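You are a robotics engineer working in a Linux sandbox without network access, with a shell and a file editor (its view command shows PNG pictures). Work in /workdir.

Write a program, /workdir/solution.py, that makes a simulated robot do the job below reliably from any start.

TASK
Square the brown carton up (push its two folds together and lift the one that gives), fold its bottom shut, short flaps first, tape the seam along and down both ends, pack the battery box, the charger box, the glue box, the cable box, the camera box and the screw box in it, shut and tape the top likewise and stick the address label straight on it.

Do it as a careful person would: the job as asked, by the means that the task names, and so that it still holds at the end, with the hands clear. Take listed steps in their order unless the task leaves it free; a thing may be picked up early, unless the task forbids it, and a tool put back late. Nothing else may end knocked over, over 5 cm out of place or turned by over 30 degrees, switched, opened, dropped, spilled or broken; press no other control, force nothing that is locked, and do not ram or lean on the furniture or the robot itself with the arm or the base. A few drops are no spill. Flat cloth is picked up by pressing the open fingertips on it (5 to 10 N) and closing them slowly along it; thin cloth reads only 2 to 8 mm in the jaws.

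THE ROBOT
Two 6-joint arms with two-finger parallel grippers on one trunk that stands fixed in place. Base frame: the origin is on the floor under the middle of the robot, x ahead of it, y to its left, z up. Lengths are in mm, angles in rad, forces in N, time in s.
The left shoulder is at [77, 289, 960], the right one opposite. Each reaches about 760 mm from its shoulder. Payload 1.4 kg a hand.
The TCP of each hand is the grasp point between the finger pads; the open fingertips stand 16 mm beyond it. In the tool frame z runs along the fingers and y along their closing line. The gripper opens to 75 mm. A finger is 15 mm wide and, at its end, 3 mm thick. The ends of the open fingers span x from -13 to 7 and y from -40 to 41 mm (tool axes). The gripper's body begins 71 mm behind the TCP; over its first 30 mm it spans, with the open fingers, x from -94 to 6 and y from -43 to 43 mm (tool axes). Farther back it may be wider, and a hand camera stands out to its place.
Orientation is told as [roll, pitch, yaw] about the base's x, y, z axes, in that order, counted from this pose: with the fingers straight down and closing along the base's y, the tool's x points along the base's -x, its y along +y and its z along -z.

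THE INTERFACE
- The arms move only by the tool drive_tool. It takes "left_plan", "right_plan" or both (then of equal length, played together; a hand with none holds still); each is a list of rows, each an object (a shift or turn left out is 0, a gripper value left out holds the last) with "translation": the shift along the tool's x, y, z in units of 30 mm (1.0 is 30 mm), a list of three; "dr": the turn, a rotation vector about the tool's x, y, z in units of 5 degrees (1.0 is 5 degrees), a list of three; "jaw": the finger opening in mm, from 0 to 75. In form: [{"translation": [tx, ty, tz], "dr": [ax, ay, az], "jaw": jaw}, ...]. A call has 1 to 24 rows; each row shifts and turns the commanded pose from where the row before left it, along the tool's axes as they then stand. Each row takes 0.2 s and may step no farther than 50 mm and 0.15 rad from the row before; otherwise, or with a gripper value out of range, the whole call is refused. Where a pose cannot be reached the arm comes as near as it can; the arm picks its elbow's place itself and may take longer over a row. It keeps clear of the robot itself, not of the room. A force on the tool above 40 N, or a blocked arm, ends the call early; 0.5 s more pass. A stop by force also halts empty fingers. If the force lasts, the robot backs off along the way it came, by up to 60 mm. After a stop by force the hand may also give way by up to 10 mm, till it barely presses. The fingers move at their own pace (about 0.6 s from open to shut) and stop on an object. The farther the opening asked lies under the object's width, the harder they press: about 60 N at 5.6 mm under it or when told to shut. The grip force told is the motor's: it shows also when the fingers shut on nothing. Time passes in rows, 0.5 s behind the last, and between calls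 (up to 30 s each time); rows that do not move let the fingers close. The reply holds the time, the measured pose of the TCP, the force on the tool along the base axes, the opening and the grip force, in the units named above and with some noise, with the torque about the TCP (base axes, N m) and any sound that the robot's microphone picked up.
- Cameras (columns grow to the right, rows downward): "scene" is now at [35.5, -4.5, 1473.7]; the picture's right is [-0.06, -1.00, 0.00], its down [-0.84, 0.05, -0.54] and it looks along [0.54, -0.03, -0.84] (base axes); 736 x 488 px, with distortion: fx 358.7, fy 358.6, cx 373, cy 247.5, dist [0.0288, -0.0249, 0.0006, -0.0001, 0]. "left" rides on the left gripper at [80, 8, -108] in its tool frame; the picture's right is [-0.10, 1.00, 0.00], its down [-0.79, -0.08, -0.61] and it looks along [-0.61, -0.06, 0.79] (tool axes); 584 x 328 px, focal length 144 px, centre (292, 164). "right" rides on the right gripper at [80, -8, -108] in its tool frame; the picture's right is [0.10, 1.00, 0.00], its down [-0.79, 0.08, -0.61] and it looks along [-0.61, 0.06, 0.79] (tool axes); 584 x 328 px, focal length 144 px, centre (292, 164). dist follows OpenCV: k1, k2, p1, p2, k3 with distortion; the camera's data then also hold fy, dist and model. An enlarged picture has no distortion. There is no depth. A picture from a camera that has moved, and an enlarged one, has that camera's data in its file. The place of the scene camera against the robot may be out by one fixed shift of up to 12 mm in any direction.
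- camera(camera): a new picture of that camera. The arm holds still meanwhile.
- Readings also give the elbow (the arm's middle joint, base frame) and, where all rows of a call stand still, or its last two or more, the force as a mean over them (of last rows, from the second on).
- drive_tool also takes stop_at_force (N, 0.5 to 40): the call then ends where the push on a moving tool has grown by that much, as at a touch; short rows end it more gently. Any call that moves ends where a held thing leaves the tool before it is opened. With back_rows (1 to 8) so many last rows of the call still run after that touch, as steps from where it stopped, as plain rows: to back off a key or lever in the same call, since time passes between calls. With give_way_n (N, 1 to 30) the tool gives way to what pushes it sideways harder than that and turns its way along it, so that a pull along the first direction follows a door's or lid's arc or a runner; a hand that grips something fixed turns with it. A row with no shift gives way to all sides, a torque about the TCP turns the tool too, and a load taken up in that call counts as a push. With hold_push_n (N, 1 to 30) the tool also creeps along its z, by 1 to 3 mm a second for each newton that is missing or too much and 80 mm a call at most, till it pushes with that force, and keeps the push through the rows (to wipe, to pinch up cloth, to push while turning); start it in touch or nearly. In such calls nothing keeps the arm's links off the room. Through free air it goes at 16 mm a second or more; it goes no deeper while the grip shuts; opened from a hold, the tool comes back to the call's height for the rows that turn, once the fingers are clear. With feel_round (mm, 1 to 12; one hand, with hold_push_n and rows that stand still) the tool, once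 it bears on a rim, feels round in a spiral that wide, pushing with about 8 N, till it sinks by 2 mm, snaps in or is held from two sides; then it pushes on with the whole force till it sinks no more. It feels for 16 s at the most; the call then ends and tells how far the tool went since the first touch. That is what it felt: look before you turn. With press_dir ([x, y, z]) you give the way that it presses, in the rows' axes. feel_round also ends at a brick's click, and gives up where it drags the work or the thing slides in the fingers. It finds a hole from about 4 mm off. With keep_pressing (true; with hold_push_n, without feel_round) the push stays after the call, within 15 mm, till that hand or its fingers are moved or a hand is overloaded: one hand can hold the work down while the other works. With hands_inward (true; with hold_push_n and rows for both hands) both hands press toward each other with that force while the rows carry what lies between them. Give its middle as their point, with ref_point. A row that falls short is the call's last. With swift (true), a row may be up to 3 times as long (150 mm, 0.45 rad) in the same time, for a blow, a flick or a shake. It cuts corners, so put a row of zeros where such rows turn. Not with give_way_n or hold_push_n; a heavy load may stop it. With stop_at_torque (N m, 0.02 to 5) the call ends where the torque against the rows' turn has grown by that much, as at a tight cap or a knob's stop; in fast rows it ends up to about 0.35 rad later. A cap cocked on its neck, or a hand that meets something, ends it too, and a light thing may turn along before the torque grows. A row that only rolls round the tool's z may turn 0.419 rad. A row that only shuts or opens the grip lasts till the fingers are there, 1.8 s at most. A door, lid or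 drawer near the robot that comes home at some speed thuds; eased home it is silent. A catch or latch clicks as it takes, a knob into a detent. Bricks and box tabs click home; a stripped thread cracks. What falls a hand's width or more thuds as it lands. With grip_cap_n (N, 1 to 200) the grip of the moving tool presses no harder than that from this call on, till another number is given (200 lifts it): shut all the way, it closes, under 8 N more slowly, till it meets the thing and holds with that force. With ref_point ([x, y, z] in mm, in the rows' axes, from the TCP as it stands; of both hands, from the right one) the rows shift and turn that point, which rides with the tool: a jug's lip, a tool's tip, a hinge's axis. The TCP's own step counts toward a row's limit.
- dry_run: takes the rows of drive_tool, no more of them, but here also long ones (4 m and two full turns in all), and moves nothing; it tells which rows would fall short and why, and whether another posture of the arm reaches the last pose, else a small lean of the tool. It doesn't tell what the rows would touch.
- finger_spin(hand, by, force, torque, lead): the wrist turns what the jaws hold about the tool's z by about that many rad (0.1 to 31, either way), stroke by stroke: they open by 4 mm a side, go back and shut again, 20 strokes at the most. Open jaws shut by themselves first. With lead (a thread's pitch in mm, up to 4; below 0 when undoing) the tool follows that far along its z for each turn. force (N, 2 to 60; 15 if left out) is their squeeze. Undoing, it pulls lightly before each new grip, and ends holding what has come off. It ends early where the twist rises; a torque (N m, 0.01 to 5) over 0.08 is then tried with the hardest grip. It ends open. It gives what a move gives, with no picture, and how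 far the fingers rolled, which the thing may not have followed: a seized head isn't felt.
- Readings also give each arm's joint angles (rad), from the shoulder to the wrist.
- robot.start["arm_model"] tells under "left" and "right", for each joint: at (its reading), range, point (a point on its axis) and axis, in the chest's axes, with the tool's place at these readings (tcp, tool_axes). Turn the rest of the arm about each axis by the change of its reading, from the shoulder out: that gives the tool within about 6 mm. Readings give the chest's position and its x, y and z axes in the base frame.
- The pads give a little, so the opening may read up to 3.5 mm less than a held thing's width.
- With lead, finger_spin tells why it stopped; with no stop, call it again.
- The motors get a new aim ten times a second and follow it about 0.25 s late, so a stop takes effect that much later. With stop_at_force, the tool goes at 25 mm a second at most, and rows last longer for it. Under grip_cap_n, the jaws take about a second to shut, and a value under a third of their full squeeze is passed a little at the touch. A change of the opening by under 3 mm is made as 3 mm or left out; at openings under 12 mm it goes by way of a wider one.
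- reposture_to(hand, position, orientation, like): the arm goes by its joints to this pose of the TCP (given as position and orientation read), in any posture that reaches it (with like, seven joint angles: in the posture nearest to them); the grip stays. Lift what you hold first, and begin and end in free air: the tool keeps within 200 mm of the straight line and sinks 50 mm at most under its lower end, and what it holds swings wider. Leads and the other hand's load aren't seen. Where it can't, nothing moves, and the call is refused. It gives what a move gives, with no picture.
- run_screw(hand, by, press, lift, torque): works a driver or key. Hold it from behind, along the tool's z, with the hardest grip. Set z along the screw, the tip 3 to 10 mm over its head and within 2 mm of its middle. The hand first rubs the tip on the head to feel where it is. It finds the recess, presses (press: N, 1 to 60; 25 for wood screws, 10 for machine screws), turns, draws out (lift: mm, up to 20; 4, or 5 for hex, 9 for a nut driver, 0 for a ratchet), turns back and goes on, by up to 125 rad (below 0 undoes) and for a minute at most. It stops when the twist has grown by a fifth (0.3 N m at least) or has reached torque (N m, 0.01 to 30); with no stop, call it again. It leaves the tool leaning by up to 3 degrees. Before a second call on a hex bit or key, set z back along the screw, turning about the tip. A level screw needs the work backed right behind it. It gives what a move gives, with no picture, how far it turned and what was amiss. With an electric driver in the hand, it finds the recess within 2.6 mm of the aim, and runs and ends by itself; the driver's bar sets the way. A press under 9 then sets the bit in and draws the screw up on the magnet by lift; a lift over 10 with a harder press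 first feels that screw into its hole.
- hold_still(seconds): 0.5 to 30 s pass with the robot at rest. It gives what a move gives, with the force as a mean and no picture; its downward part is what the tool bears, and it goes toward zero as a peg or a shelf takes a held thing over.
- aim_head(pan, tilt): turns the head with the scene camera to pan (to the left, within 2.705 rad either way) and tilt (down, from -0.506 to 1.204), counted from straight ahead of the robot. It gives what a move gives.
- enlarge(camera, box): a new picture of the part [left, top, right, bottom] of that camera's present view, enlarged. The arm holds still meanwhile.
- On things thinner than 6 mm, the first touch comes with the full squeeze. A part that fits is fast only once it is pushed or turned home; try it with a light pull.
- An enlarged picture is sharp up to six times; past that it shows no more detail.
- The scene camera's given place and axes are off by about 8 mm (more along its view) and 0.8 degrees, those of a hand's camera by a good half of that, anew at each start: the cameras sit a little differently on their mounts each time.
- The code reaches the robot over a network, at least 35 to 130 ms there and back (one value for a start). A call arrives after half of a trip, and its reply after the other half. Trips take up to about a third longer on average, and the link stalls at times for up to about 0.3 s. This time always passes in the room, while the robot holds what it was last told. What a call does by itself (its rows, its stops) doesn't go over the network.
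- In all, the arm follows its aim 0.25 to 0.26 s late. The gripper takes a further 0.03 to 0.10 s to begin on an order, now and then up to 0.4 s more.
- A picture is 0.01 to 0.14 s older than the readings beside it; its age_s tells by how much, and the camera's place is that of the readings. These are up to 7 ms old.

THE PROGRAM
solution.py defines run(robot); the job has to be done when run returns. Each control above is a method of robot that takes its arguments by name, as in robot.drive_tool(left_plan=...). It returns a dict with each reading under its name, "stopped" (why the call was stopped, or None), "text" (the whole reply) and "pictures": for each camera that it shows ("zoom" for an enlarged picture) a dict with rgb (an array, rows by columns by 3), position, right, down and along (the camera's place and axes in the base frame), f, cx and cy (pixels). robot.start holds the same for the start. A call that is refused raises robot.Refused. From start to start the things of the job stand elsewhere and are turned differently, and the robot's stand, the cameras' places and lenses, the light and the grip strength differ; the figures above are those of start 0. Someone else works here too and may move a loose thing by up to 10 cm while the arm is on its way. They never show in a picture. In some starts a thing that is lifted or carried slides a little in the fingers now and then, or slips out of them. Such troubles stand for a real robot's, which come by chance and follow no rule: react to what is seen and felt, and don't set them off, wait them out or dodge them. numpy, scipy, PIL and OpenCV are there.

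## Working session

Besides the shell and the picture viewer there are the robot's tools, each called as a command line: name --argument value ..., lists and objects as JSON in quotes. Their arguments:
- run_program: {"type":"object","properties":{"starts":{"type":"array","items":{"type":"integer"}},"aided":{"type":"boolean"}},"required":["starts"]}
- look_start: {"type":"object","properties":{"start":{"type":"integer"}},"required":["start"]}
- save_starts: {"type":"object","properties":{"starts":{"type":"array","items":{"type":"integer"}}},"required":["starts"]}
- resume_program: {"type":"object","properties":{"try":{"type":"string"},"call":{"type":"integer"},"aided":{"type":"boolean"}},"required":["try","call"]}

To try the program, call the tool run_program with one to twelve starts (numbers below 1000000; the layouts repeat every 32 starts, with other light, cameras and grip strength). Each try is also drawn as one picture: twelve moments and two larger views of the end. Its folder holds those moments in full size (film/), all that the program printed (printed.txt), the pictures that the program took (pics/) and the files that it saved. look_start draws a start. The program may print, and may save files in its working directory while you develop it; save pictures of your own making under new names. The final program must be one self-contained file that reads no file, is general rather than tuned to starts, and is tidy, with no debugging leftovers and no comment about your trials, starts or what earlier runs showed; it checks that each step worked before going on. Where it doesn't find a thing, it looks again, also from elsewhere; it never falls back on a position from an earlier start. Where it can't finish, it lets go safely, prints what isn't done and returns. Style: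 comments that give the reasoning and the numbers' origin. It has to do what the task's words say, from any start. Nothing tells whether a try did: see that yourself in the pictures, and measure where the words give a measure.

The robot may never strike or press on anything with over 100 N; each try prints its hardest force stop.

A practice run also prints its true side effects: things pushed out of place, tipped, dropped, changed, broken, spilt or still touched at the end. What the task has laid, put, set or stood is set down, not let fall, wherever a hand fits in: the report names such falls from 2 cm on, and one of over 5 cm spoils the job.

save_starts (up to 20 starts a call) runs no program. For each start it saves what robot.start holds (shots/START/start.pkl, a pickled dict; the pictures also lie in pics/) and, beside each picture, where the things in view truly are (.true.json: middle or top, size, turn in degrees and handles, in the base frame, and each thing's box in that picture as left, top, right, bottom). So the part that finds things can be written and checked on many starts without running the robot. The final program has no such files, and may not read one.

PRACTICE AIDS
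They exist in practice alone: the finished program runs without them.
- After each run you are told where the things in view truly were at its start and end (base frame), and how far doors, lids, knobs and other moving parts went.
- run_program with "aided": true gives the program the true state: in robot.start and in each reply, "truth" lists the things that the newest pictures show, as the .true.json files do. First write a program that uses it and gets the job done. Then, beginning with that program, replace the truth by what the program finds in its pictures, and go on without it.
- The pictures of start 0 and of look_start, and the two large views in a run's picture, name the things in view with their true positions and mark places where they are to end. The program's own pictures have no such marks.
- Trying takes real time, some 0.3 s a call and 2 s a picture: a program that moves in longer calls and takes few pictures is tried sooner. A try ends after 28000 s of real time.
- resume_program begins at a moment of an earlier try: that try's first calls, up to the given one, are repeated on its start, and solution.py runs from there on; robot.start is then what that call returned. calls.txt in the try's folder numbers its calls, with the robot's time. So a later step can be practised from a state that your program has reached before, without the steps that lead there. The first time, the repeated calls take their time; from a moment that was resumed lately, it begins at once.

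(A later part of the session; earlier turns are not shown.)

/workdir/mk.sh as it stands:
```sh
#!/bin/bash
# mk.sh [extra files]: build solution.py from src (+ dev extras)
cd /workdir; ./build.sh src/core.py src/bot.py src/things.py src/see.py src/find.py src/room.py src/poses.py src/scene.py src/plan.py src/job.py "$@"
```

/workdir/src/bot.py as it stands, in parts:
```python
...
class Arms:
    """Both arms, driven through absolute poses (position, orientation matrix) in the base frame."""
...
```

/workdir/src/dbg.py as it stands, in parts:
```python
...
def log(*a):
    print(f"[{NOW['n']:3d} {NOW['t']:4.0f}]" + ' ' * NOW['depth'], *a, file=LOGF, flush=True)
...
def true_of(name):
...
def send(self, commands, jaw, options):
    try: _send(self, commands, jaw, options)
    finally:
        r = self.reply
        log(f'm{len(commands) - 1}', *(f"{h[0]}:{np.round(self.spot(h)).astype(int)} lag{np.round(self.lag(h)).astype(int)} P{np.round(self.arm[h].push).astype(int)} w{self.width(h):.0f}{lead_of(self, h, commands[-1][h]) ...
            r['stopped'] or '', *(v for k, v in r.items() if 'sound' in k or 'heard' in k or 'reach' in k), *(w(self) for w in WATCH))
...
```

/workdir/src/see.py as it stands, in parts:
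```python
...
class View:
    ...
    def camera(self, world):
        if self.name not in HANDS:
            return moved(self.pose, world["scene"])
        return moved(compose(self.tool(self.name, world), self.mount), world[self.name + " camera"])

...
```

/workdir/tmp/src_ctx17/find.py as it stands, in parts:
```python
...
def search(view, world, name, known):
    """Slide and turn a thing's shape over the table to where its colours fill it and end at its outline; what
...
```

```bash
cd /workdir && sed -n '240,297p' runs/105_start5/log.txt | cut -c1-260; sed -n 400,440p src/job.py; cat src/plan.py
```

```text
[186  318]  m24 r:[ 416 -375  889] lag[-18 -78 -16] P[0 0 0] w0 
[187  321]  m16 r:[ 398 -453  872] lag[0 0 0] P[0 0 0] w0 
[188  322]  m2 r:[ 393 -502  892] lag[ 0 -1  1] P[0 0 0] w0 
[189  324]  m3 l:[ 326 -266  746] lag[-8 -1 -4] P[0 0 0] w0 
[190  325]  m5 l:[ 297 -268  779] lag[ 2  3 -1] P[0 0 0] w0 
[191  331] m24 l:[ 458  301 1054] lag[-307  242  -70] P[0 0 0] w0 
[192  336] m22 l:[153 542 985] lag[-2  1 -1] P[0 0 0] w0 
[193  339] m9 r:[ 153 -544  984] lag[-2  2  0] P[0 0 0] w0 
[194  339] FIT carton 0.97 [194] [ 458.1 -251.6   -4.8   93.     0.     0.     0.     0.     0.     0.     0.     0.     0. ] | true inside [422.0, -250.0, 829.0] -95.0 fb=-0 bb=0 rb=-0 rw=93 
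[194  339] ===== turn its bottom up
[195  339] FIT carton 0.97 [195] [ 458.1 -251.6   -4.8   93.     0.     0.     0.     0.     0.     0.     0.     0.     0. ] | true inside [422.0, -250.0, 829.0] -95.0 fb=-0 bb=0 rb=-0 rw=93 
[195  339] > carry
[195  339]  > keep_room
[196  339]   FIT battery 0.91 [196] [392.4 163.9  -0.5] | true [400.0, 161.0, 749.0] 180.0 tilt 0 @196
[196  339]   FIT charger 1.00 [196] [416.8 283.8 -90.2] | true [424.0, 281.0, 757.0] -90.0 tilt 0 @196
[196  339]   FIT glue 0.91 [196] [296.3 299.1   0. ] | true [303.0, 295.0, 753.0] -180.0 tilt 0 @196
[196  339]   FIT cable 1.00 [196] [493.2 266.7 -90.2] | true [500.0, 264.0, 752.0] -90.0 tilt 0 @196
[196  339]   FIT camera 0.89 [196] [341.5 238.8  -0.7] | true [348.0, 235.0, 751.0] 180.0 tilt 0 @196
[196  339]   FIT screw 1.00 [196] [284.1 180.9  54.5] | true [291.0, 178.0, 750.0] -126.0 tilt 0 @196
[197  345]  m24 l:[554  75 868] lag[ -82 -164  -40] P[0 0 0] w0 
[198  347]  m7 l:[469 -93 829] lag[3 4 0] P[0 0 0] w0 
[199  351]  m16 r:[ 443 -413  827] lag[ 1 -1  1] P[0 0 0] w0 
[201  351]  FIT carton 0.79 [200, 201] [ 458.3 -254.2   -4.3   93.7    0.     0.     0.     0.     0.     0.     0.     0.     0. ] | true inside [422.0, -250.0, 829.0] -95.0 lb=-1 lw=93 lt=0 rb=-0 rw=93 rt=-0 
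[202  352]  m1 l:[ 467 -116  827] lag[1 2 1] P[0 0 0] w0 r:[ 448 -393  828] lag[ 0 -1  1] P[0 0 0] w0 
[203  353]  m1 l:[ 469 -112  825] lag[ 0 -2  4] P[0 0 0] w0 
[204  354]  m1 l:[ 468 -115  827] lag[0 0 1] P[0 0 0] w0 r:[ 446 -393  827] lag[ 2 -1  1] P[0 0 0] w0 
[205  355]  m3 l:[ 468 -132  834] lag[ 0  2 -5] P[0 0 0] w0 r:[ 448 -379  828] lag[1 0 1] P[0 0 0] w0 
[206  356]  m4 l:[ 465 -134  835] lag[ 2  3 -6] P[ -1 -10   0] w0 r:[ 446 -375  828] lag[ 3 -2  1] P[ 1 10  0] w0 
[207  362]  m24 l:[381  41 894] lag[  4  32 -19] P[0 0 0] w0 r:[ 389 -139  913] lag[ -4 -34 -38] P[0 0 0] w0 
[208  363]  m3 l:[385  69 876] lag[ 0  4 -1] P[0 0 0] w0 r:[ 387 -163  904] lag[ -2 -10 -29] P[0 0 0] w0 
[209  364]  m5 l:[385 109 873] lag[0 4 2] P[0 0 0] w0 r:[ 383 -213  873] lag[2 0 2] P[0 0 0] w0 
[210  368] m16 l:[150 540 985] lag[ 2  2 -1] P[0 0 0] w0 
[211  371] m13 r:[ 151 -544  985] lag[ 0  1 -1] P[0 0 0] w0 
[212  371] FIT carton 0.06 [212] [351.4 -63.1   1.7  93.7   0.    0.    0.    0.    0.    0.    0.    0.    1. ] | true inside [364.0, -99.0, 828.0] -88.0 bb=0 rb=-0 rw=51 
[212  371] FIT carton 0.06 [212] [ 468.6 -266.4   -6.    86.3    0.     0.    -0.4    5.5    0.     0.     0.     0.     0. ] | true inside [364.0, -99.0, 828.0] -88.0 bb=0 rb=-0 rw=51 
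[214  372] FIT carton 0.98 [214] [400.1 -94.5   2.1  49.7   0.    0.4  -0.5  -0.5   0.    0.    0.    0.    0. ] | true inside [364.0, -99.0, 828.0] -88.0 bb=0 rb=-0 rw=51 
[215  372] FIT carton 1.00 [215] [399.7 -94.9   2.1  50.4  -1.3   0.4   0.1   1.4   0.    0.    0.    0.    0. ] | true inside [364.0, -99.0, 828.0] -88.0 bb=0 rb=-0 rw=51 
[215  372] > keep_room
[216  372]  FIT battery 0.90 [216] [392.4 164.   -0.5] | true [400.0, 161.0, 749.0] 180.0 tilt 0 @216
[216  372]  FIT charger 1.00 [216] [416.8 283.8 -90.2] | true [424.0, 281.0, 757.0] -90.0 tilt 0 @216
[216  372]  FIT glue 0.92 [216] [296.3 299.1  -0. ] | true [303.0, 295.0, 753.0] -180.0 tilt 0 @216
[216  372]  FIT cable 1.00 [216] [493.2 266.8 -90.2] | true [500.0, 264.0, 752.0] -90.0 tilt 0 @216
[216  372]  FIT camera 0.89 [216] [341.5 238.8  -0.7] | true [348.0, 235.0, 751.0] 180.0 tilt 0 @216
[216  372]  FIT screw 1.00 [216] [284.1 180.9  54.4] | true [291.0, 178.0, 750.0] -126.0 tilt 0 @216
[216  372] > square_once
[216  372]  > hold_ledge
[217  380]   m24 l:[368  96 970] lag[-118 -212 -200] P[0 0 0] w0 
[220  384]   m11 l:[ 246 -114  798] lag[0 0 0] P[0 0 0] w0 
[220  384]   EXC hold_ledge Failed("a move was cut short (row 11 (row 11: the arm would meet the robot's body; short by 29.0 mm and 0.0 rad))")
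[220  384]  EXC square_once Failed("a move was cut short (row 11 (row 11: the arm would meet the robot's body; short by 29.0 mm and 0.0 rad))")
[220  384] > back_off
[221  385]  m3 l:[ 246 -114  798] lag[1 0 0] P[0 0 0] w0 r:[ 152 -543  985] lag[0 0 0] P[0 0 0] w0 
[222  387]  m6 l:[ 226 -107  860] lag[ 0 -2  4] P[0 0 0] w0 
[223  389]  m4 r:[ 152 -544 1028] lag[-1  0  1] P[0 0 0] w0 
[224  394] m24 l:[245 514 964] lag[-94  29  20] P[0 0 0] w0 
[225  396] m5 l:[151 542 985] lag[ 0  1 -1] P[0 0 0] w0 
[226  397] m2 r:[ 152 -543  984] lag[0 0 0] P[0 0 0] w0 
[227  397] FIT carton 1.00 [227] [399.7 -94.9   2.2  50.4  -1.3   0.4   0.1   1.4   0.    0.    0.    0.    0. ] | true inside [364.0, -99.0, 828.0] -88.0 bb=0 rb=-0 rw=51 
                self.move_to(self.plan.tipping)
            elif self.carton[WALLS] < 75:
                self.square_up()
            before = self.carton
            self.carry(lambda start: tipping_way(start, self.plan.tipping, self.tipped))
            self.expect([0, 1, 2, TIPPED], (*self.plan.tipping, self.tipped + 1))
            self.check_carton(before)
        raise Failed("the carton does not tip over")

    # ---- flaps

    def fold(self, pose_of, normal_of, angles, force, most):
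        """Both fingertips follow their flaps. Each pushes the harder the more its flap lags, and also along the flap
        against any slipping of more than 4 mm: nearer the crease it would shove the whole carton."""
        arms, forces = self.arms, both(lambda hand: vec(force, 0.5))
        for angle in angles[1:]:
            axes = both(lambda hand: np.array([normal_of(hand, angle), normal_of(hand, angle - 90)]))
            for _ in range(3):
                arms.together(lambda hand: pose_of(hand, angle), lambda hand: forces[hand] @ axes[hand], step=9, rows=2)
                lags = both(lambda hand: axes[hand] @ arms.lag(hand))
                forces = both(lambda hand: np.clip(forces[hand] + 0.2 * (lags[hand] - np.clip(lags[hand], (0, 0), (0, 4))), (1, -1.5), (most, 3.5)))
                if np.max(list(lags.values())) < 7:
                    break
            if np.max(list(lags.values())) > 25:
                raise Failed("a flap does not give")
            if min(along for _, along in lags.values()) < -22:
                raise Failed("a fingertip has slipped off its flap")

    def come_to_flaps(self, pose_of, normal_of, angle):
        for hand in HANDS:
            self.scene.go(hand, shifted(pose_of(hand, angle, 18), 35 * Z), jaw=0)
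        self.confirm_carton()
        self.arms.together(lambda hand: pose_of(hand, angle, 18), step=12)
        self.arms.settle(*HANDS, within=2.5, tries=2)
        self.arms.together(lambda hand: pose_of(hand, angle), lambda hand: 2 * normal_of(hand, angle), step=6)

    def fold_short_flaps(self):
        """They stay shut only after they have been bent far in and held there."""
        arms, place, top, entries = self.arms, self.carton[:3], TOP[self.tipped], self.flaps(short=True)

        def pose_of(hand, angle, off=3.0):


# ---------------------------------------------------------------- where to work

# The carton slides at about a third of the force that holds it down, and the tape needs 5 N on its walls.
LEDGE_PUSH, HOLD_PUSH = vec(2, 0, -10), vec(0, 0, -18)


class Plan:
    """The work places. Each is the one nearest to a handy spot at which all the poses of its step are in reach and
    clear of the fixtures. keep_out is the space that the steps need, as balls; loose things must leave it."""

    def __init__(self, scene):
        self.scene, self.near = scene, scene.world["table"][0][0]
        self.fixtures, self.keep_out, self.missed = scene.fixtures(), np.zeros((0, 4)), []
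        flat, handy = scene.world["carton"][:3], vec(np.clip(self.near + 110, 400, 430), -50, 0)
        xs, ys = range(340, 461, 15), range(-5, -171, -15)
        self.tipping = self.choose(places_near(handy, xs, ys, [0]), self.tipping_needs)
        # Both arms reach a seam only when it runs slantwise, from far right to near left.
        self.taping = self.choose(places_near(vec(430, -105, 44), range(400, 451, 10), range(-75, -136, -10), (41, 44, 47)), self.taping_needs)
        self.packing = self.choose([self.tipping] + places_near(self.tipping, xs, ys, [0]), self.packing_needs)
        self.keep_out_when_square = self.keep_out
        options = places_near(flat, range(425, 561, 15), range(-60, -281, -20), (-16, -8, 0, 8, 16))
        self.squaring = self.choose([flat] + options if abs(flat[2]) < 20 else options, self.squaring_needs)
        self.drag_route(flat)

    def choose(self, places, needs):
        """needs gives what the carton covers, a first rating and the poses, each with its push and its load."""
        best = -math.inf

        def rating(place):
            nonlocal best
            covered, mark, poses = needs(place)
            mark = min(mark, gap(covered, self.fixtures) / 12)
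            for hand, pose, push, carried in poses if mark > best else ():
                mark = min(mark, self.scene.room(hand, pose, self.fixtures, push, carried=carried))
                if mark <= best:
                    break
            best = max(best, mark)
            return mark

        place, _ = best_of(places, rating)
        covered, _, poses = needs(place)
        self.keep_out = np.vstack([self.keep_out, covered, *(arm_balls(hand, pose, 0, carried) for hand, pose, _, carried in poses)])
        self.keep_out = self.keep_out[self.keep_out[:, 2] - self.keep_out[:, 3] < TABLE + 75]
        return place

    def support(self, place, least):
        """The rating of a place that must be at least so far from the table's near edge."""
        return (place[0] - self.near - least) / 15

    def pokes(self, way, blocks):
        """For each hand the lean with which it can follow these stops, and the worse of the two ratings."""
        tips = way[-1][2] > 0
        leans = [(forward, inward) for inward in (42, 36, 50, 58) + (() if tips else (30, 26))
                 for forward in ((70, 64, 76, 58) if tips else (40, 55, 65, 75, 25, 10))]

        def rating(hand, lean):
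            mark = math.inf
            for stop, off in ((way[0], 40), (way[-1], 40), (way[0], 0), (way[len(way) // 2], 0), (way[-1], 0)):
                push = turn(Z, stop[1]) @ Y * -SIDE[hand] * (0 if off else squeeze_for(way))
                mark = min(mark, self.scene.room(hand, poke_pose(hand, stop, lean, off), blocks, push))
                if mark < -1:
                    break
            return mark

        found = both(lambda hand: best_of(leans, functools.partial(rating, hand)))
        return both(lambda hand: found[hand][0]), min(mark for _, mark in found.values())

    def poking(self, way):
        leans, _ = self.pokes(way, self.fixtures)
        for hand, stop, off in itertools.product(HANDS, (way[0], way[-1]), (0, 40)):
            yield hand, poke_pose(hand, stop, leans[hand], off), turn(Z, stop[1]) @ Y * -SIDE[hand] * (0 if off else squeeze_for(way)), EMPTY

    @staticmethod
    def folding(place, top):
        for hand in HANDS:
            for angle, off in ((0, 18), (90, 3)):
                for pose_of in (short_flap_pose, long_flap_pose):
                    yield hand, shifted(pose_of(hand, place, top, angle, off), (0 if angle else 35) * Z), (0, 0, 0), EMPTY

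    def squaring_needs(self, place):
        def poses():
            yield "left", ledge_pose(place, -150, TABLE), (0, 0, -3), EMPTY
            yield "left", ledge_pose(place, -125, TABLE + CARD), LEDGE_PUSH, EMPTY
            for angle in (0, 30, 148):
                yield "right", lifting_pose(place, angle), (0, 0, 0), EMPTY
            yield "right", shifted(lifting_pose(place, 0), -20 * Y), (0, 0, 0), EMPTY
            yield from self.poking(way)

        way = tipping_way(place, self.tipping, 0)
        borne = min(self.support(place, 150), self.support(local(place, -35, -305, 0), 20))
        return np.vstack([flat_footprint(place, HALF_LONG + 70), swept_by(way)]), borne, poses()

    def tipping_needs(self, place):
        def poses():
            yield from self.folding(place, TOP[1])
            for tipped in (1, 2):
                yield from self.poking(tipping_way(place, place, tipped))
        return footprint(place, (-148, 148), (-126, 126)), self.support(place, 50), poses()

    def taping_needs(self, place):
        """The roller pushes the carton along and turns it a little: the poses for the last wall and for the way back allow for that."""
        held = gun_in_hand(np.zeros(6))
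        leaving = ((160, 10, -55), (160, -54, -58), (205, -58, -25), (205, 55, -25))

        def poses():
            for tipped, top in TOP.items():
                for along, up, pitch in ((-165, -55, 25), (-130, 12, 25), *leaving):
                    yield "right", taping_pose(place, held, along, top + up, pitch), (0, 0, 0), balls_of("gun", held)
                for pose_of, above in ((straddle_pose, 75), (pin_pose, 30)):
                    yield "left", pose_of(place, top, 0), HOLD_PUSH, EMPTY
                    yield "left", pose_of(place, top, above), (0, 0, 0), EMPTY
                yield from self.poking(moving_way(self.tipping, place, tipped))
            yield from self.poking(moving_way(place + (8, 10, 4), self.tipping, 1))

        # The robot keeps its arms 25 mm farther apart than their balls need; the gun may come 10 mm into them.
        pinning, between = arm_balls("left", pin_pose(place, TOP[1], 0), 0), math.inf
        for pose in (taping_pose(place, held, along, TOP[1] + up, pitch) for along, up, pitch in leaving):
            between = min(between, gap_between(pinning, arm_balls("right", pose, 22)) - 25, gap_between(pinning, balls_of("gun", compose(pose, held))) + 10)
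        covered = np.vstack([footprint((*place[:2], yaw), (-92, 92), (-126, 150)) for yaw in (0, place[2] / 2, place[2])])
        return covered, min(self.support(place, 65), between / 12), poses()

    def packing_needs(self, place):
        def poses():
            yield from self.folding(place, TOP[3])
            yield "left", entry_pose(place, 24), (0, 0, 0), EMPTY
            for name in BOXES:
                yield "left", packing_pose(place, name, grasps_for(name, upright=True)[0]), (0, 0, 0), EMPTY
        return footprint(place, (-92, 92), (-126, 126)), self.support(place, 40), poses()

    def label_grasp(self, place):
        """The roll, skew and lean with which the left hand gets at the label past the shut carton, and their rating.
        Steep fingers bend the label against its feeder, and may squeeze it out."""
        label, carton = self.scene.world["label"], (*on_table(place, MIDDLE[3]), vec(HALF_WIDE, HALF_LONG, HALF_HIGH) + CARD)
        return best_of([(roll, skew, lean) for lean in (78, 70, 60) for skew in (0, -18, -35, 18) for roll in (90, -90)], lambda grasp: min(
            0.45 if grasp[2] < 70 else 1, *(self.scene.room("left", label_pose(label, along, LABEL_HEIGHT, *grasp), [carton], jaw=26) for along in (-95, LABEL_GRIP)),
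            *(self.scene.room("left", label_pose(label_spot(place), along, TOP[3] + up, *grasp[:2]), []) for along, up in ((-11, 110), (-85, 11)))))

    def labelling_needs(self, place):
        def poses():
            yield "right", dab_pose(label_spot(place), -42, 22), (0, 0, -4), EMPTY
            yield "right", dab_pose(label_spot(place), 42, 22, 40), (0, 0, 0), EMPTY
            yield from self.poking(moving_way(self.taping, place, 3))
        return footprint(place, (-92, 92), (-126, 126)), min(self.support(place, 65), self.label_grasp(place)[1]), poses()

    def drag_route(self, start):
        """Where the flat carton is dragged to: straight to the squaring place, or by way of one other."""
        end, blocks = self.squaring, self.fixtures + STAND
        if distance(start, end) < 1:
            return []
        least = min(10, *(gap(flat_footprint(place), blocks) for place in (start, end)))

        def swept(stops):
            return [flat_between(a, b, t) for a, b in zip([start] + stops, stops) for t in np.linspace(0, 1, 2 + int(distance(a, b) / 30))]

        def rating(stops):
            return min(min(1.3 + (gap(flat_footprint(place), blocks) - least) / 10, (local(place, 0, -HALF_WIDE, 0)[0] - self.near - 80) / 15)
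                       for place in swept(stops))

        halfway = flat_between(start, end, 0.5)
        detours = places_near(halfway, halfway[0] + np.arange(-90, 31, 30), halfway[1] + np.arange(-120, 61, 30), (start[2], halfway[2], end[2]))
        stops, _ = best_of([[end]] + [[via, end] for via in detours], rating)
        self.keep_out = np.vstack([self.keep_out, *map(flat_footprint, swept(stops))])
        return stops

    def grasp_room(self, name, state, grasp, blocks):
        """The rating of a grasp on a thing at this place, with the fingers open, and of the pose above it. Grasps like
        one that has missed are rated lower."""
        hand, pose = hand_for(name), compose(frame_of(name, state), grasp)
        jaw = width_in(name, grasp) + 14
        misses = sum(np.all(np.array(apart(pose, missed)) < 15) for missed in self.missed)
        # If they can, the hand's body and camera stay 12 mm over the table: so thick is the flat carton.
        mark = min(1 - 0.5 * misses, 1 + (80 - jaw) / 3, gap(carried_along(BODY_BALLS, pose), [TABLE_TOP]) / 8 - 0.5,
                   self.scene.room(hand, pose, blocks, jaw=min(jaw, 75), carried=EMPTY))
        return mark if mark < -1 else min(mark, self.scene.room(hand, shifted(pose, 55 * Z), blocks, jaw=min(jaw, 75), carried=EMPTY))

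    def drawing(self, name):
        """The nearest place to which a fingertip can drag a box so that it is easy to take, the hand's lean, and their
        rating. On its way the box may nudge loose things by 25 mm."""
        scene, (length, width, _) = self.scene, BOXES[name]
        start, blocks, plain = scene.world[name], scene.obstacles(name), grasps_for(name)[:16]
        loose = [(middle, K, half - (25, 25, -100)) for middle, K, half in map(scene.block_of, scene.on_table - {name, "label"})]

        def lean_for(end):
            return best_of((20, 35, 50, 60, 70), lambda lean: min(scene.room("left", drawing_pose(name, place, lean, above), blocks)
                                                                   for place in (start, end) for above in (0, 35)))

        def rating(end):
            swept = np.vstack([footprint(place, (-length / 2, length / 2), (-width / 2, width / 2)) for place in np.linspace(start, end, 7)[1:]])
            mark = min(0.3 + gap(swept, scene.fixtures()) / 10, 0.3 + gap(swept, loose) / 35, self.support(end, 50), (scene.world["table"][1][1] - 50 - end[1]) / 15)
            if mark < 0:
                return mark - 2
            return min(mark, lean_for(end)[1], best_of(plain, lambda grasp: self.grasp_room(name, end, grasp, blocks))[1])

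        end, mark = best_of([start + far * vec(cos(way), sin(way), 0) for far in range(40, 241, 40) for way in range(0, 360, 10)], rating)
        return end, lean_for(end)[0], mark

    def out_of_the_way(self, name, state):
        """The rating of a place for a box or the gun: below 0 in the way of the work, 0.3 or more outside it, the
        more the better it can be taken upright when its turn comes."""
        mark = gap(self.keep_out, [self.scene.block_of(name, state)]) / 8
        if mark < 0.3:
            return mark - 0.3
        standing = (*on_table(self.packing, TABLE + 95), vec(HALF_WIDE + 8, HALF_LONG + 8, 95))
        blocks = self.scene.blocks(name, "carton") + [standing]
        return np.clip(0.5 + best_of(grasps_for(name, upright=True), lambda grasp: self.grasp_room(name, state, grasp, blocks))[1], 0.3, mark)

    def parking(self, name, grasp):
        """The best place for a thing that will be held with this grasp, and its rating."""
        (near, right), (_, left) = self.scene.world["table"]
        state, others = self.scene.world[name], self.scene.blocks(name)
        if name == "gun":
            options = places_near(state, np.arange(near + 60, 690, 30), np.arange(max(right + 110, -820), -330, 30), range(-10, 101, 15))
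        else:
            # Filling up from the near left corner leaves the most room for the rest.
            corner = vec(near, min(left, 480), 0)
            options = places_near(corner, np.arange(near + 35, 560, 15), np.arange(corner[1] - 30, 0, -15), [0])
            options = [option + (0, 0, yaw) for option in options for yaw in (0, 180, -90, 90, -45, 135)]

        def rating(option):
            middle, K, half = self.scene.block_of(name, option)
            extent = np.abs(K) @ half
            mark = 1.0 if name == "gun" else min(option[0] - extent[0] - near, left - option[1] - extent[1]) / 8
            if mark >= 0:
                mark = min(mark, (gap(footprint(option, (-half[0], half[0]), (-half[1], half[1])), others) - 12) / 10)
            if mark >= 0:
                mark = min(mark, self.grasp_room(name, option, grasp, others))
            return mark - 100 if mark < 0 else min(mark, self.out_of_the_way(name, option))

        return best_of(options, rating)
```

```bash
cd /workdir && cat > tmp/tipstat.py <<'E'
import glob,re,sys
import numpy as np
for f in sorted(glob.glob('runs/*_start*/log.txt')):
    n=int(f[5:8])
    if n<int(sys.argv[1]): continue
    L=open(f).read().split('\n')
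    try: i=next(k for k,l in enumerate(L) if '===== turn its bottom up' in l)
    except StopIteration: continue
    try: j=next(k for k in range(i,len(L)) if re.search(r'P\[ *-?\d+ +-(10|9) ',L[k]))
    except StopIteration: continue
    def nums(l): return [np.array(list(map(int,m.split()))) for m in re.findall(r'(?:[lr]:|lag)\[([^\]]*)\]',l)]
    a=nums(L[j]); 
    try: b=nums(L[j+1])
    except: continue
    pre=[l for l in L[i:j] if 'FIT carton' in l][-1]
    post=next((l for l in L[j:] if 'FIT carton' in l),'')
    w=lambda l:(re.findall(r'[lr]w=(\d+)',l) or ['?'])[0]
    if len(a)<4 or len(b)<4: continue
    print(f[5:-8].ljust(12),'at',a[0],'lagz',a[1][2],a[3][2],'dz',a[0][2]-a[2][2],'dx',a[0][0]-a[2][0],'| end lag',b[1],b[3],'w',w(pre),w(post),post.split()[4] if post else '')
E
python3 tmp/tipstat.py 92
```

```text
094_start16  at [505  48 831] lagz -3 1 dz 4 dx -16 | end lag [2 2 3] [ 3 -3  2] w 93 ? 0.86
094_start17  at [558   6 833] lagz -5 -1 dz 4 dx 51 | end lag [2 2 1] [ 3 -4  0] w 93 ? 0.46
094_start18  at [ 473 -155  831] lagz -2 -1 dz 1 dx 46 | end lag [ 4 -1  7] [-2 -4 -3] w 93 88 0.71
094_start2   at [510   1 831] lagz -3 -1 dz 1 dx -19 | end lag [2 3 2] [-2 -2 -2] w 92 ? 0.98
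094_start20  at [ 452 -154  829] lagz -1 -1 dz -1 dx 35 | end lag [4 2 9] [ 2 -3 -5] w 93 ? 0.54
094_start21  at [482 -86 832] lagz -4 1 dz 5 dx 19 | end lag [ 2 -1  5] [ 2 -4  1] w 93 85 0.83
094_start22  at [419  70 830] lagz -1 -2 dz -1 dx -75 | end lag [ 2  2 -3] [ 0 -1 -1] w 93 ? 0.99
094_start23  at [476 -70 829] lagz -1 0 dz 1 dx -16 | end lag [ 0 -2  6] [ 3 -5  0] w 93 ? 0.97
098_start16  at [504  58 832] lagz -3 1 dz 4 dx -14 | end lag [2 3 1] [ 2 -4  4] w 93 ? 0.85
098_start17  at [564   7 833] lagz -4 0 dz 4 dx 56 | end lag [1 2 4] [ 0 -2  0] w 92 ? 0.99
098_start18  at [ 497 -159  832] lagz -4 -2 dz 1 dx 46 | end lag [3 2 5] [ 2 -3  1] w 93 86 0.42
098_start20  at [ 473 -156  833] lagz -4 -3 dz 2 dx 44 | end lag [7 0 5] [ 0 -6 -3] w 93 ? 0.56
098_start24  at [475 -88 831] lagz -2 -4 dz -2 dx 13 | end lag [1 1 0] [ 0 -1  0] w 93 ? 0.97
098_start28  at [487  25 830] lagz -1 0 dz 2 dx 17 | end lag [2 2 2] [ 2 -1  0] w 93 ? 0.83
098_start29  at [ 485 -149  834] lagz -5 -2 dz 4 dx 28 | end lag [4 4 3] [-1 -2 -3] w 93 93 0.57
099_start0   at [515 -52 830] lagz -2 0 dz 1 dx 48 | end lag [2 1 3] [-1 -3 -5] w 93 ? 0.55
099_start10  at [ 476 -130  835] lagz -7 -1 dz 5 dx 16 | end lag [3 3 1] [-1 -3 -4] w 93 ? 0.52
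099_start14  at [482 -91 831] lagz -2 -1 dz 1 dx 19 | end lag [0 1 0] [0 0 0] w 93 87 0.59
099_start27  at [439  -5 833] lagz -4 -3 dz 2 dx -48 | end lag [ 2  3 -1] [ 0 -3 -3] w 93 ? 0.56
099_start28  at [482  28 827] lagz 2 -1 dz -3 dx 14 | end lag [2 1 3] [ 2 -2  0] w 93 ? 0.98
099_start30  at [483  30 831] lagz -2 -2 dz 1 dx -4 | end lag [3 2 3] [ 5 -2  3] w 93 89 0.50
099_start31  at [490 -29 829] lagz -1 0 dz 1 dx 12 | end lag [0 0 0] [0 0 0] w 93 ? 0.92
102_start0   at [520 -50 832] lagz -3 1 dz 4 dx 54 | end lag [-2  1 -1] [ 3  0 -4] w 93 ? 0.99
102_start10  at [ 476 -132  832] lagz -4 -3 dz 1 dx 20 | end lag [ 2 -1 -3] [ 1 -3 -3] w 93 ? 0.94
102_start14  at [486 -94 831] lagz -2 1 dz 3 dx 22 | end lag [ 5  3 -9] [-7 -2 -4] w 93 84 0.58
102_start15  at [529 -99 832] lagz -3 0 dz 4 dx 20 | end lag [ 0  4 -9] [  2  -1 -12] w 93 ? 0.90
102_start27  at [438 -13 831] lagz -3 -1 dz 2 dx -46 | end lag [ 5  2 -7] [ 0 -1 -5] w 93 89 0.57
102_start28  at [485  23 832] lagz -3 -1 dz 3 dx 18 | end lag [ 1  1 -2] [ 1  0 -1] w 93 ? 0.89
102_start30  at [501   9 830] lagz -2 0 dz 1 dx 51 | end lag [ 0  4 -7] [ 0 -1 -3] w 93 89 0.57
102_start31  at [501 -32 832] lagz -3 0 dz 3 dx 24 | end lag [-1  1 -3] [-3 -1 -3] w 93 ? 0.58
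104_start0   at [517 -47 831] lagz -2 -1 dz 2 dx 46 | end lag [-2  1 -2] [ 2  0 -1] w 93 ? 1.00
104_start11  at [449  10 833] lagz -4 1 dz 5 dx -45 | end lag [ 7  2 -5] [-6 -1 -1] w 93 ? 0.50
104_start13  at [ 484 -156  827] lagz 1 -1 dz -2 dx 26 | end lag [ 3  0 -4] [-3  1 -8] w 93 ? 0.98
104_start15  at [534 -99 833] lagz -4 0 dz 5 dx 20 | end lag [ 6  2 -6] [-4 -2 -9] w 93 ? 0.92
104_start25  at [488  14 832] lagz -4 0 dz 4 dx -15 | end lag [ 1  3 -3] [-3 -1 -3] w 93 ? 0.55
104_start26  at [476 -45 832] lagz -4 2 dz 5 dx 27 | end lag [ 5  2 -2] [-1 -3 -2] w 93 88 0.57
104_start3   at [478 -83 835] lagz -6 1 dz 7 dx 18 | end lag [ 6  0 -3] [-5  1  0] w 93 ? 0.99
105_start17  at [561  10 832] lagz -3 -3 dz 0 dx 50 | end lag [ 2  2 -4] [-2 -1 -3] w 93 ? 0.99
105_start19  at [446 102 835] lagz -7 -5 dz 1 dx -75 | end lag [ 0  2 -4] [-1 -1 -2] w 93 ? 0.98
105_start20  at [ 473 -157  832] lagz -3 0 dz 3 dx 47 | end lag [ 4  1 -5] [-4  0 -6] w 93 ? 0.54
105_start28  at [490  25 829] lagz 0 0 dz 0 dx 17 | end lag [-1  0 -2] [-2 -1 -2] w 92 ? 0.98
105_start30  at [515   6 830] lagz -2 -3 dz -1 dx 56 | end lag [-3  4 -1] [2 1 0] w 93 92 0.99
105_start4   at [ 509 -129  831] lagz -2 -2 dz 1 dx 19 | end lag [  2   3 -10] [-1  0 -5] w 93 ? 0.49
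105_start5   at [ 465 -134  835] lagz -6 1 dz 7 dx 19 | end lag [  4  32 -19] [ -4 -34 -38] w 93 51 0.06
105_start7   at [532  47 830] lagz -1 0 dz 1 dx 6 | end lag [ 4  2 -2] [-1 -2  0] w 93 ? 0.87
```

```bash
cd /workdir && cat src/bot.py
```

```text
class Failed(Exception):
    """A step could not be done; the text says which."""


def blend(a, b, t):
    return a[0] + (b[0] - a[0]) * t, a[1] @ from_rotvec(rotvec(a[1].T @ b[1]) * t)


def apart(a, b):
    """Distance (mm) and angle (degrees) between two poses."""
    return float(np.linalg.norm(a[0] - b[0])), math.degrees(np.linalg.norm(rotvec(a[1].T @ b[1])))


# Each joint is a spring (N m per rad) with dry friction (the lag in rad at which it starts to move).
STIFFNESS = vec(80, 80, 80, 10, 10, 10)
EMPTY = np.zeros((0, 4))
TRIM_LIMIT = vec(20, 30, 30, 60, 60, 60) / 1000


def stiction(q):
    """The shoulder's friction grows with the load, that is with how far out the wrist is."""
    out = UPPER * math.sin(q[1]) + FORE * math.sin(q[1] + q[2] - FORE_BEND)
    return vec(4.5, 3.5 + 0.029 * abs(out), 9, 10, 9, 8) / 1000


class Arm:
    """One arm's wanted pose, and the command that makes the soft joints arrive there."""

    def __init__(self, hand, reply):
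        self.hand = hand
        self.push = np.zeros(3)
        self.load = (0.0, np.zeros(3))
        self.point, self.carried = TIP, EMPTY
        self.zero, self.base = np.zeros(6), np.zeros(3)
        # Both grow more careful when the robot objects.
        self.longest_lead, self.off_the_stand = 78.0, 0.0
        self.restart(reply)

    def place(self, q):
        """Where the tool truly is at these joint readings."""
        p, R = pose_for(self.hand, q + self.zero)
        return p + self.base, R

    def joints(self, p, R):
        """The joint readings at which the tool truly has this pose."""
        q = joints_for(self.hand, p - self.base, R)
        return None if q is None else q - self.zero

    def calibrate(self, error):
        self.zero, self.base = np.radians(error[:6]), error[6:].copy()
        self.goal = self.place(self.q)

    def restart(self, reply):
        self.sent = read_pose(reply, self.hand)
        self.q = read_joints(reply, self.hand)
        self.goal = self.place(self.q)
        self.drag, self.trim, self.push = np.zeros(6), np.zeros((2, 6)), np.zeros(3)

    def lever(self, q, point):
        """Joint torques per newton along x, y and z at this point of the tool frame."""
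        J = jacobian(self.hand, q)
        return J[:3].T + np.cross(J[3:].T, pose_for(self.hand, q)[1] @ point / 1000)

    def bend(self, q, push):
        """How far each joint's spring is wound up by the load and by a push at the working point. The robot takes an
        arm for blocked that stays 0.25 rad or 100 mm behind its command, so the push is kept a good way below that."""
        wound = self.lever(q, self.load[1])[:, 2] * self.load[0] / STIFFNESS if self.load[0] else np.zeros(6)
        if np.any(push):
            pushing = self.lever(q, self.point) @ push / STIFFNESS
            wound += pushing / max(1, np.abs(pushing).max() / 0.18, apart(pose_for(self.hand, q), pose_for(self.hand, q + pushing))[0] / self.longest_lead)
        return wound

    def lead(self):
        """How far each joint's command runs ahead for friction; trim corrects it for either way."""
        return self.drag * stiction(self.q) + (self.trim[0] * (1 - self.drag) + self.trim[1] * (1 + self.drag)) / 2

    def command(self, pose, push):
        q = self.joints(*pose)
        if q is None:
            raise Failed(f"the {self.hand} hand cannot reach {np.round(pose[0])}")
        self.drag = np.clip(self.drag + (q - self.q) / 0.003, -1, 1)
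        self.goal, self.q, self.push = pose, q, push
        # The robot refuses a command that comes too near its stand; the push is then made weaker.
        for share in (1, 0.8, 0.6, 0.4):
            command = pose_for(self.hand, np.clip(q + self.lead() + self.bend(q, share * push), LOW + 0.004, HIGH - 0.004))
            if not np.any(push) or gap_to_stand(self.hand, command) > 2:
                break
        return command


class Arms:
    """Both arms, driven through absolute poses (position, orientation matrix) in the base frame."""

    def __init__(self, robot):
        self.robot = robot
        self.reply = robot.start
        self.arm = {h: Arm(h, robot.start) for h in HANDS}
        self.waiting = None

    def start_afresh(self):
        """The rows count from the commanded pose, which a stop leaves only roughly known. A move by the joints to
        where the hand is (a little off, if that is too near the robot's stand) makes it known again."""
        for hand, arm in self.arm.items():
            p, R = read_pose(self.reply, hand)
            for away in (0, 15, 40):
                with contextlib.suppress(self.robot.Refused):
                    self.reply = self.robot.reposture_to(hand=hand, position=(p + away * unit(X + Z)).tolist(),
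                                                         orientation=self.reply[hand + "_orientation"], like=self.reply[hand + "_joint angles"])
                    p = p + away * unit(X + Z)
                    break
            arm.restart(self.reply)
            arm.sent = p, R

    def pose(self, hand):
        return self.arm[hand].place(read_joints(self.reply, hand))

    def goal(self, hand):
        return self.arm[hand].goal

    def width(self, hand):
        return float(self.reply[hand + "_width"])

    def lag(self, hand):
        """How far the working point is short of its goal."""
        return self.spot(hand, self.goal(hand)) - self.spot(hand)

    def play(self, paths, jaw=None, push=None, **options):
        """One pose a row for each hand, while the push (N) ramps to the given one."""
        count = len(next(iter(paths.values())))
        ramps = {h: (self.arm[h].push, np.array((push or {}).get(h, self.arm[h].push), float)) for h in paths}
        commands = self.waiting or [{h: self.arm[h].sent for h in paths}]
        for i in range(count):
            a = commands[-1]
            b = {h: self.arm[h].command(paths[h][i], f0 + (f1 - f0) * (i + 1) / count) for h, (f0, f1) in ramps.items()}
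            # A row may be 50 mm and 8.6 degrees at most.
            n = max(1, *(math.ceil(max(d / 48, t / 8.4)) for d, t in (apart(a[h], b[h]) for h in paths)))
            commands += [{h: blend(a[h], b[h], (k + 1) / n) for h in paths} for k in range(n)]
        if not self.waiting:
            self.send_all(commands, jaw or {}, options)

    @contextlib.contextmanager
    def without_pause(self):
        """The moves of both hands that are made within are sent together."""
        commands = self.waiting = [both(lambda hand: self.arm[hand].sent)]
        try:
            yield
        finally:
            self.waiting = None
        self.send_all(commands, {}, {})

    def send_all(self, commands, jaw, options):
        for first in range(0, len(commands) - 1, 24):
            self.send(commands[first:first + 25], jaw, options)

    def send(self, commands, jaw, options):
        """One call, from the first of these commands through the others."""
        plans = {}
        for hand in commands[0]:
            steps = [compose(inverse(a[hand]), b[hand]) for a, b in zip(commands, commands[1:])]
            plans[hand + "_plan"] = [{"translation": (p / 30).tolist(), "dr": (np.degrees(rotvec(R)) / 5).tolist()} for p, R in steps]
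            if hand in jaw:
                plans[hand + "_plan"][0]["jaw"] = float(jaw[hand])
            self.arm[hand].sent = commands[-1][hand]
        self.reply = self.robot.drive_tool(**plans, **options)
        trouble = self.reply["stopped"] or " ".join(str(value) for key, value in self.reply.items() if "out of reach" in key)
        if trouble:
            for hand in commands[0]:
                if "blocked" in trouble and hand in trouble:
                    self.arm[hand].longest_lead -= 5
                if "robot's body" in trouble:
                    self.arm[hand].off_the_stand = 8.0
            self.start_afresh()
            raise Failed(f"a move was cut short ({trouble})")

    def follow(self, ways, step=30.0, swing=7.0, rows=1, **options):
        """Go straight from pose to pose, at most step mm and swing degrees a row; hands keep in step."""
        paths = {h: [] for h in ways}
        last = {h: self.goal(h) for h in ways}
        for i in range(len(next(iter(ways.values())))):
            n = max(rows, *(math.ceil(max(d / step, t / swing) - 1e-6) for d, t in (apart(last[h], w[i]) for h, w in ways.items())))
            for h, w in ways.items():
                paths[h] += [blend(last[h], w[i], (k + 1) / n) for k in range(n)]
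                last[h] = w[i]
        self.play(paths, **options)

    def line(self, hand, pose, jaw=None, push=None, **options):
        self.follow({hand: [pose]}, jaw=None if jaw is None else {hand: jaw},
                    push=None if push is None else {hand: push}, **options)

    def together(self, pose_of, push_of=None, **options):
        """Both hands go straight to their poses; pose and push are functions of the hand."""
        self.follow(both(lambda hand: [pose_of(hand)]), push=push_of and both(push_of), **options)

    def shift(self, hand, by, **options):
        self.line(hand, shifted(self.goal(hand), by), **options)

    def arc(self, hand, stops, pace=1.0):
        """The poses, a row apart, as the joints turn evenly from one of these joint readings to the next."""
        path = []
        for a, b in zip(stops, stops[1:]):
            for n in itertools.count(max(1, int(np.abs(b - a).max() / 0.15))):
                leg = [self.arm[hand].place(a + (b - a) * k / n) for k in range(n + 1)]
                if all(d < 38 * pace and t < 7.2 * pace for d, t in map(apart, leg, leg[1:])):
                    break
            path += leg[1:]
        return path

    def settle(self, *hands, within=1.5, tries=4):
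        """In free air: lead each joint on by what it still lacks."""
        for _ in range(tries):
            off = [h for h in hands if np.any(np.array(apart(self.pose(h), self.goal(h))) > (within, max(0.6, within / 2)))]
            if not off:
                return
            for hand in off:
                arm = self.arm[hand]
                lack = arm.q - read_joints(self.reply, hand)
                lack[np.abs(lack) < (0.0015, 0.0015, 0.0015, 0.003, 0.003, 0.005)] = 0
                arm.trim = np.clip(arm.trim + lack * np.array([arm.drag < -0.9, arm.drag > 0.9]), -TRIM_LIMIT, TRIM_LIMIT)
                arm.drag = np.where(lack != 0, np.sign(lack), arm.drag)
            self.play({h: [self.goal(h)] for h in off})

    def spot(self, hand, pose=None):
        """Where the working point (fingertip, roller) is, now or at the given pose."""
        p, R = pose or self.pose(hand)
        return p + R @ self.arm[hand].point

    def bear(self, hand, pose, push, **options):
        """Press down on something. The goal then goes to the height at which the hand has come to rest, so that it
        presses with just that push."""
        self.line(hand, pose, push=push, **options)
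        for _ in range(2):
            self.shift(hand, -np.clip(self.lag(hand)[2], -8, 8) * Z, rows=2)

    def hold(self, seconds):
        self.reply = self.robot.hold_still(seconds=seconds)

    def grip(self, hand, jaw, **options):
        self.play({hand: [self.goal(hand)]}, jaw={hand: jaw}, **options)
        return self.width(hand)
```

```bash
cd /workdir && cat rs.sh; cat > tmp/x_t.py <<'E'
_sa=Arms.send_all
def send_all(self,commands,jaw,options):
    if len(commands)>20 and len(commands[0])==2 and not jaw:
        for first in range(0,len(commands)-1,3):
            self.send(commands[first:first+4],jaw,options)
            self.robot.camera(camera='scene'); log('   T',true_of('carton'), TRUTH['inside'].get('tilt'))
        raise SystemError('end')
    _sa(self,commands,jaw,options)
Arms.send_all=send_all
E
./rs.sh "105_start5" "turn its bottom up" tmp/x_t.py; sed -n 190,200p runs/105_start5/calls.txt | cut -c1-150
```

```text
#!/bin/bash
# rs.sh "RUN RUN.." "step name" [files]: build for resume_program at the start of that step of these runs (prints the call numbers)
cd /workdir; t=$1; s=$2; shift; shift
python3 - "$t" "$s" <<'P'
import pickle,base64,sys,glob
out=[]
for r in sys.argv[1].split():
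  for d in sorted(glob.glob(f'/workdir/runs/{r}*')):
    found=[x for x in pickle.load(open(d+'/rec.pkl','rb'))['states'] if x[1]==sys.argv[2]]
    if not found: continue
    n,name,st=found[0]
    t=[float(l[1:l.index(']')].split()[1]) for l in open(d+'/log.txt') if '===== '+name in l][0]
    out.append((t,name,base64.b64encode(st)));print(d,'call',n,'t',t)
open('/workdir/tmp/old.py','w').write(f'OLDS={out!r}\n')
P
./mk.sh src/dbg.py tmp/old.py "$@"
/workdir/runs/105_start5 call 194 t 339.0
190 325.0 s drive_tool
191 331.4 s drive_tool
192 336.4 s drive_tool
193 338.8 s drive_tool
194 338.9 s enlarge
195 339.1 s enlarge
196 339.2 s enlarge
197 344.9 s drive_tool
198 346.9 s drive_tool
199 350.7 s drive_tool
200 350.8 s camera
```

resume_program --try "runs/105_start5" --call 194 --aided true

```text
start 5: the program ran to its end; ended at 398 s after 51 calls; force stops 0; side effects: none; picture: runs/106_start5/film.png
truly, at the start (base frame, mm): brown carton middle [440.0, -255.0, 742.0], turned -90.0 degrees; battery box middle [345.0, -55.0, 749.0], turned 165.0 degrees; brown carton inside top [395.0, -255.0, 828.0], turned -90.0 degrees; charger box middle [329.0, 20.0, 757.0], turned -3.0 degrees; glue box middle [391.0, 116.0, 753.0], turned 82.0 degrees; cable box middle [518.0, -70.0, 752.0], turned -33.0 degrees; camera box middle [508.0, 45.0, 751.0], turned -125.0 degrees; screw box middle [291.0, 178.0, 750.0], turned -126.0 degrees; address label middle [615.0, 0.0, 815.0], turned -90.0 degrees; brown carton front bottom flap middle [346.0, -255.0, 742.0], turned to 0.0 degrees (shut 90.0, open 0.0); brown carton left bottom flap middle [350.0, -220.0, 749.0], turned to 0.0 degrees (shut 90.0, open 0.0); brown carton left wall middle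 [440.0, -220.0, 749.0], turned to 2.0 degrees (shut 90.0, open 0.0); brown carton back bottom flap middle [346.0, -425.0, 752.0], turned to 0.0 degrees (shut 90.0, open 0.0); brown carton back wall middle [440.0, -425.0, 752.0], turned to 178.0 degrees (shut 90.0, open 0.0); brown carton left top flap middle [530.0, -220.0, 749.0], turned to 0.0 degrees (shut 90.0, open 0.0); brown carton front top flap middle [534.0, -255.0, 742.0], turned to 0.0 degrees (shut 90.0, open 0.0)
truly, at the end (base frame, mm): brown carton middle [292.0, -43.0, 876.0], turned -94.0 degrees; battery box middle [400.0, 161.0, 749.0], turned 180.0 degrees; brown carton inside top [378.0, -49.0, 921.0], turned -94.0 degrees; charger box middle [424.0, 281.0, 757.0], turned -90.0 degrees; glue box middle [303.0, 295.0, 753.0], turned -180.0 degrees; cable box middle [500.0, 264.0, 752.0], turned -90.0 degrees; camera box middle [348.0, 235.0, 751.0], turned 180.0 degrees; screw box middle [291.0, 178.0, 750.0], turned -126.0 degrees; address label middle [615.0, 0.0, 815.0], turned -90.0 degrees; red tape gun middle [436.0, -721.0, 769.0], turned 5.0 degrees; brown carton right bottom flap middle [369.0, -175.0, 966.0], turned to 0.9 degrees (shut 90.0, open 0.0); brown carton right wall middle [369.0, -176.0, 876.0], turned to 86.2 degrees (shut 90.0, open 0.0)
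truly, parts that move: brown carton front bottom flap turns from 90 (shut) to 0 (open) degrees: 0 at the start, -0.1 to 0.1 on the way, -0 at the end; brown carton left bottom flap turns from 90 (shut) to 0 (open) degrees: 0 at the start, -0.6 to 0.3 on the way, -0.5 at the end; brown carton left wall turns from 90 (shut) to 0 (open) degrees: 2 at the start, 2 to 135 on the way, 86.2 at the end; brown carton back bottom flap turns from 90 (shut) to 0 (open) degrees: 0 at the start, 0 to 0 on the way, 0 at the end; brown carton back wall turns from 90 (shut) to 0 (open) degrees: 178 at the start, 45 to 178 on the way, 93.8 at the end; brown carton left top flap turns from 90 (shut) to 0 (open) degrees: 0 at the start, 0 to 0 on the way, 0 at the end; brown carton front top flap turns from 90 (shut) to 0 (open) degrees: 0 at the start, 0 to 0 on the way, 0 at the end; brown carton back top flap turns from 90 (shut) to 0 (open) degrees: 0 at the start, 0 to 0 on the way, 0 at the end
(start, self.plan.tipping, self.tipped))
    ~~~~~~~~~~^^^^^^^^^^^^^^^^^^^^^^^^^^^^^^^^^^^^^^^^^^^^^^^^^^^^^^^^^^^^^^^^^^
  File "solution.py", line 2478, in g
    try: return f(self, *a, **k)
                ~^^^^^^^^^^^^^^^
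  File "solution.py", line 1992, in carry
    with arms.without_pause():
         ~~~~~~~~~~~~~~~~~~^^
    next(self.gen)
    ~~~~^^^^^^^^^^
  File "solution.py", line 303, in without_pause
    self.send_all(commands, {}, {})
    ~~~~~~~~~~~~~^^^^^^^^^^^^^^^^^^
  File "solution.py", line 2526, in send_all
    raise SystemError('end')
SystemError: end

Not done: turn its bottom up; fold the bottom flaps; tape the bottom; stand it upright; pack the battery box; pack the charger box; pack the glue box; pack the cable box; pack the camera box; pack the screw box; fold the top flaps; tape the top; stick the label on
```

```bash
cd /workdir && sed -n '1,50p' runs/106_start5/log.txt | grep -v FIT | cut -c1-200
```

```text
[  0    0] left off (3.005806974859929, 1.2482721657449491)
[  0    0] right off (2.2009794801784595, 0.5443366732280853)
[  2  340] ===== turn its bottom up
[  3  340] > carry
[  3  340]  > keep_room
[  5  346]  m24 l:[555  76 869] lag[ -83 -165  -41] P[0 0 0] w0 
[  6  348]  m7 l:[469 -93 829] lag[3 4 0] P[0 0 0] w0 
[  7  352]  m16 r:[ 443 -413  827] lag[ 2 -1  1] P[0 0 0] w0 
[ 10  353]  m1 l:[ 469 -114  828] lag[1 1 1] P[0 0 0] w0 r:[ 445 -392  828] lag[0 0 1] P[0 0 0] w0 
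[ 11  354]  m3 l:[ 467 -129  829] lag[1 1 0] P[0 0 0] w0 r:[ 445 -376  827] lag[ 2 -1  2] P[0 0 0] w0 
[ 12  355]  m4 l:[ 465 -131  831] lag[ 3  2 -2] P[ -1 -10   0] w0 r:[ 442 -371  825] lag[ 5 -3  4] P[ 1 10  0] w0 
[ 13  357]  m3 l:[ 460 -133  838] lag[-75 206  37] P[0 0 0] w0 r:[ 445 -371  848] lag[-60 198  27] P[0 0 0] w0 
[ 14  357]     T inside [422.0, -250.0, 829.0] -95.0 rb=-0 bb=0 rw=82 lt=0 lw=82 lb=-1 rt=-0  None
[ 15  358]  m3 l:[ 436 -101  871] lag[-51 174   4] P[0 0 0] w0 r:[ 434 -338  887] lag[-49 165 -12] P[0 0 0] w0 
[ 16  358]     T inside [405.0, -205.0, 890.0] -89.0 rb=-0 bb=0 rw=79 lt=0 lw=79 lb=-1 rt=-0  None
[ 17  359]  m3 l:[413 -63 890] lag[-28 136 -15] P[0 0 0] w0 r:[ 418 -303  911] lag[-33 130 -36] P[0 0 0] w0 
[ 18  359]     T inside [387.0, -168.0, 919.0] -88.0 rb=-0 rw=80 lt=0 lw=80 lb=-1 rt=-0  None
[ 19  361]  m3 l:[397 -29 907] lag[-12 102 -32] P[0 0 0] w0 r:[ 405 -271  925] lag[-20  98 -50] P[0 0 0] w0 
[ 20  361]     T inside [378.0, -137.0, 943.0] -88.0 rb=-0 rw=81 lt=0 lw=81 lb=-1 rt=-0  None
[ 21  362]  m3 l:[387   4 918] lag[ -2  69 -43] P[0 0 0] w0 r:[ 395 -239  924] lag[-10  66 -49] P[0 0 0] w0 
[ 22  362]     T inside [376.0, -110.0, 955.0] -88.0 rb=-0 rw=84 lt=0 lw=84 lb=-1 rt=-0  None
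[ 23  363]  m3 l:[380  38 913] lag[  5  35 -38] P[0 0 0] w0 r:[ 390 -206  915] lag[ -5  33 -40] P[0 0 0] w0 
[ 24  363]     T inside [379.0, -79.0, 953.0] -87.0 rb=-0 rw=86 lt=0 lw=86 lb=-1 rt=-0  None
[ 25  364]  m3 l:[378  71 898] lag[  7   2 -23] P[0 0 0] w0 r:[ 389 -174  893] lag[ -4   1 -18] P[0 0 0] w0 
[ 26  364]     T inside [388.0, -48.0, 936.0] -87.0 rb=-0 rw=86 lt=0 lw=86 lb=-1 rt=-0  None
[ 27  366]  m3 l:[378  71 881] lag[ 7  2 -6] P[0 0 0] w0 r:[ 389 -173  879] lag[-4  0 -4] P[0 0 0] w0 
[ 28  366]     T inside [388.0, -48.0, 921.0] -87.0 rb=-0 rw=86 lt=0 lw=86 lb=-1 rt=-0  None
[ 29  367]  m3 l:[380  74 876] lag[ 5 -1 -1] P[0 0 0] w0 r:[ 386 -176  874] lag[-1  3  1] P[0 0 0] w0 
[ 30  367]     T inside [388.0, -48.0, 921.0] -87.0 rb=-0 rw=87 lt=0 lw=87 lb=-1 rt=-0  None
[ 30  367]  EXC carry SystemError('end')
[ 30  367] Traceback (most recent call last):
  File "solution.py", line 2492, in attempt
    try: ok = _attempt(self, name, step)
              ~~~~~~~~^^^^^^^^^^^^^^^^^^
  File "solution.py", line 2390, in attempt
    step()
    ~~~~^^
  File "solution.py", line 2362, in <lambda>
    ("turn its bottom up", lambda: self.tip_till(1)), *closing("bottom"), ("stand it upright", lambda: self.tip_till(3)),
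                                   ~~~~~~~~~~~~~^^^
  File "solution.py", line 2018, in tip_till
    self.carry(lambda start: tipping_way(start, self.plan.tipping, self.tipped))
```

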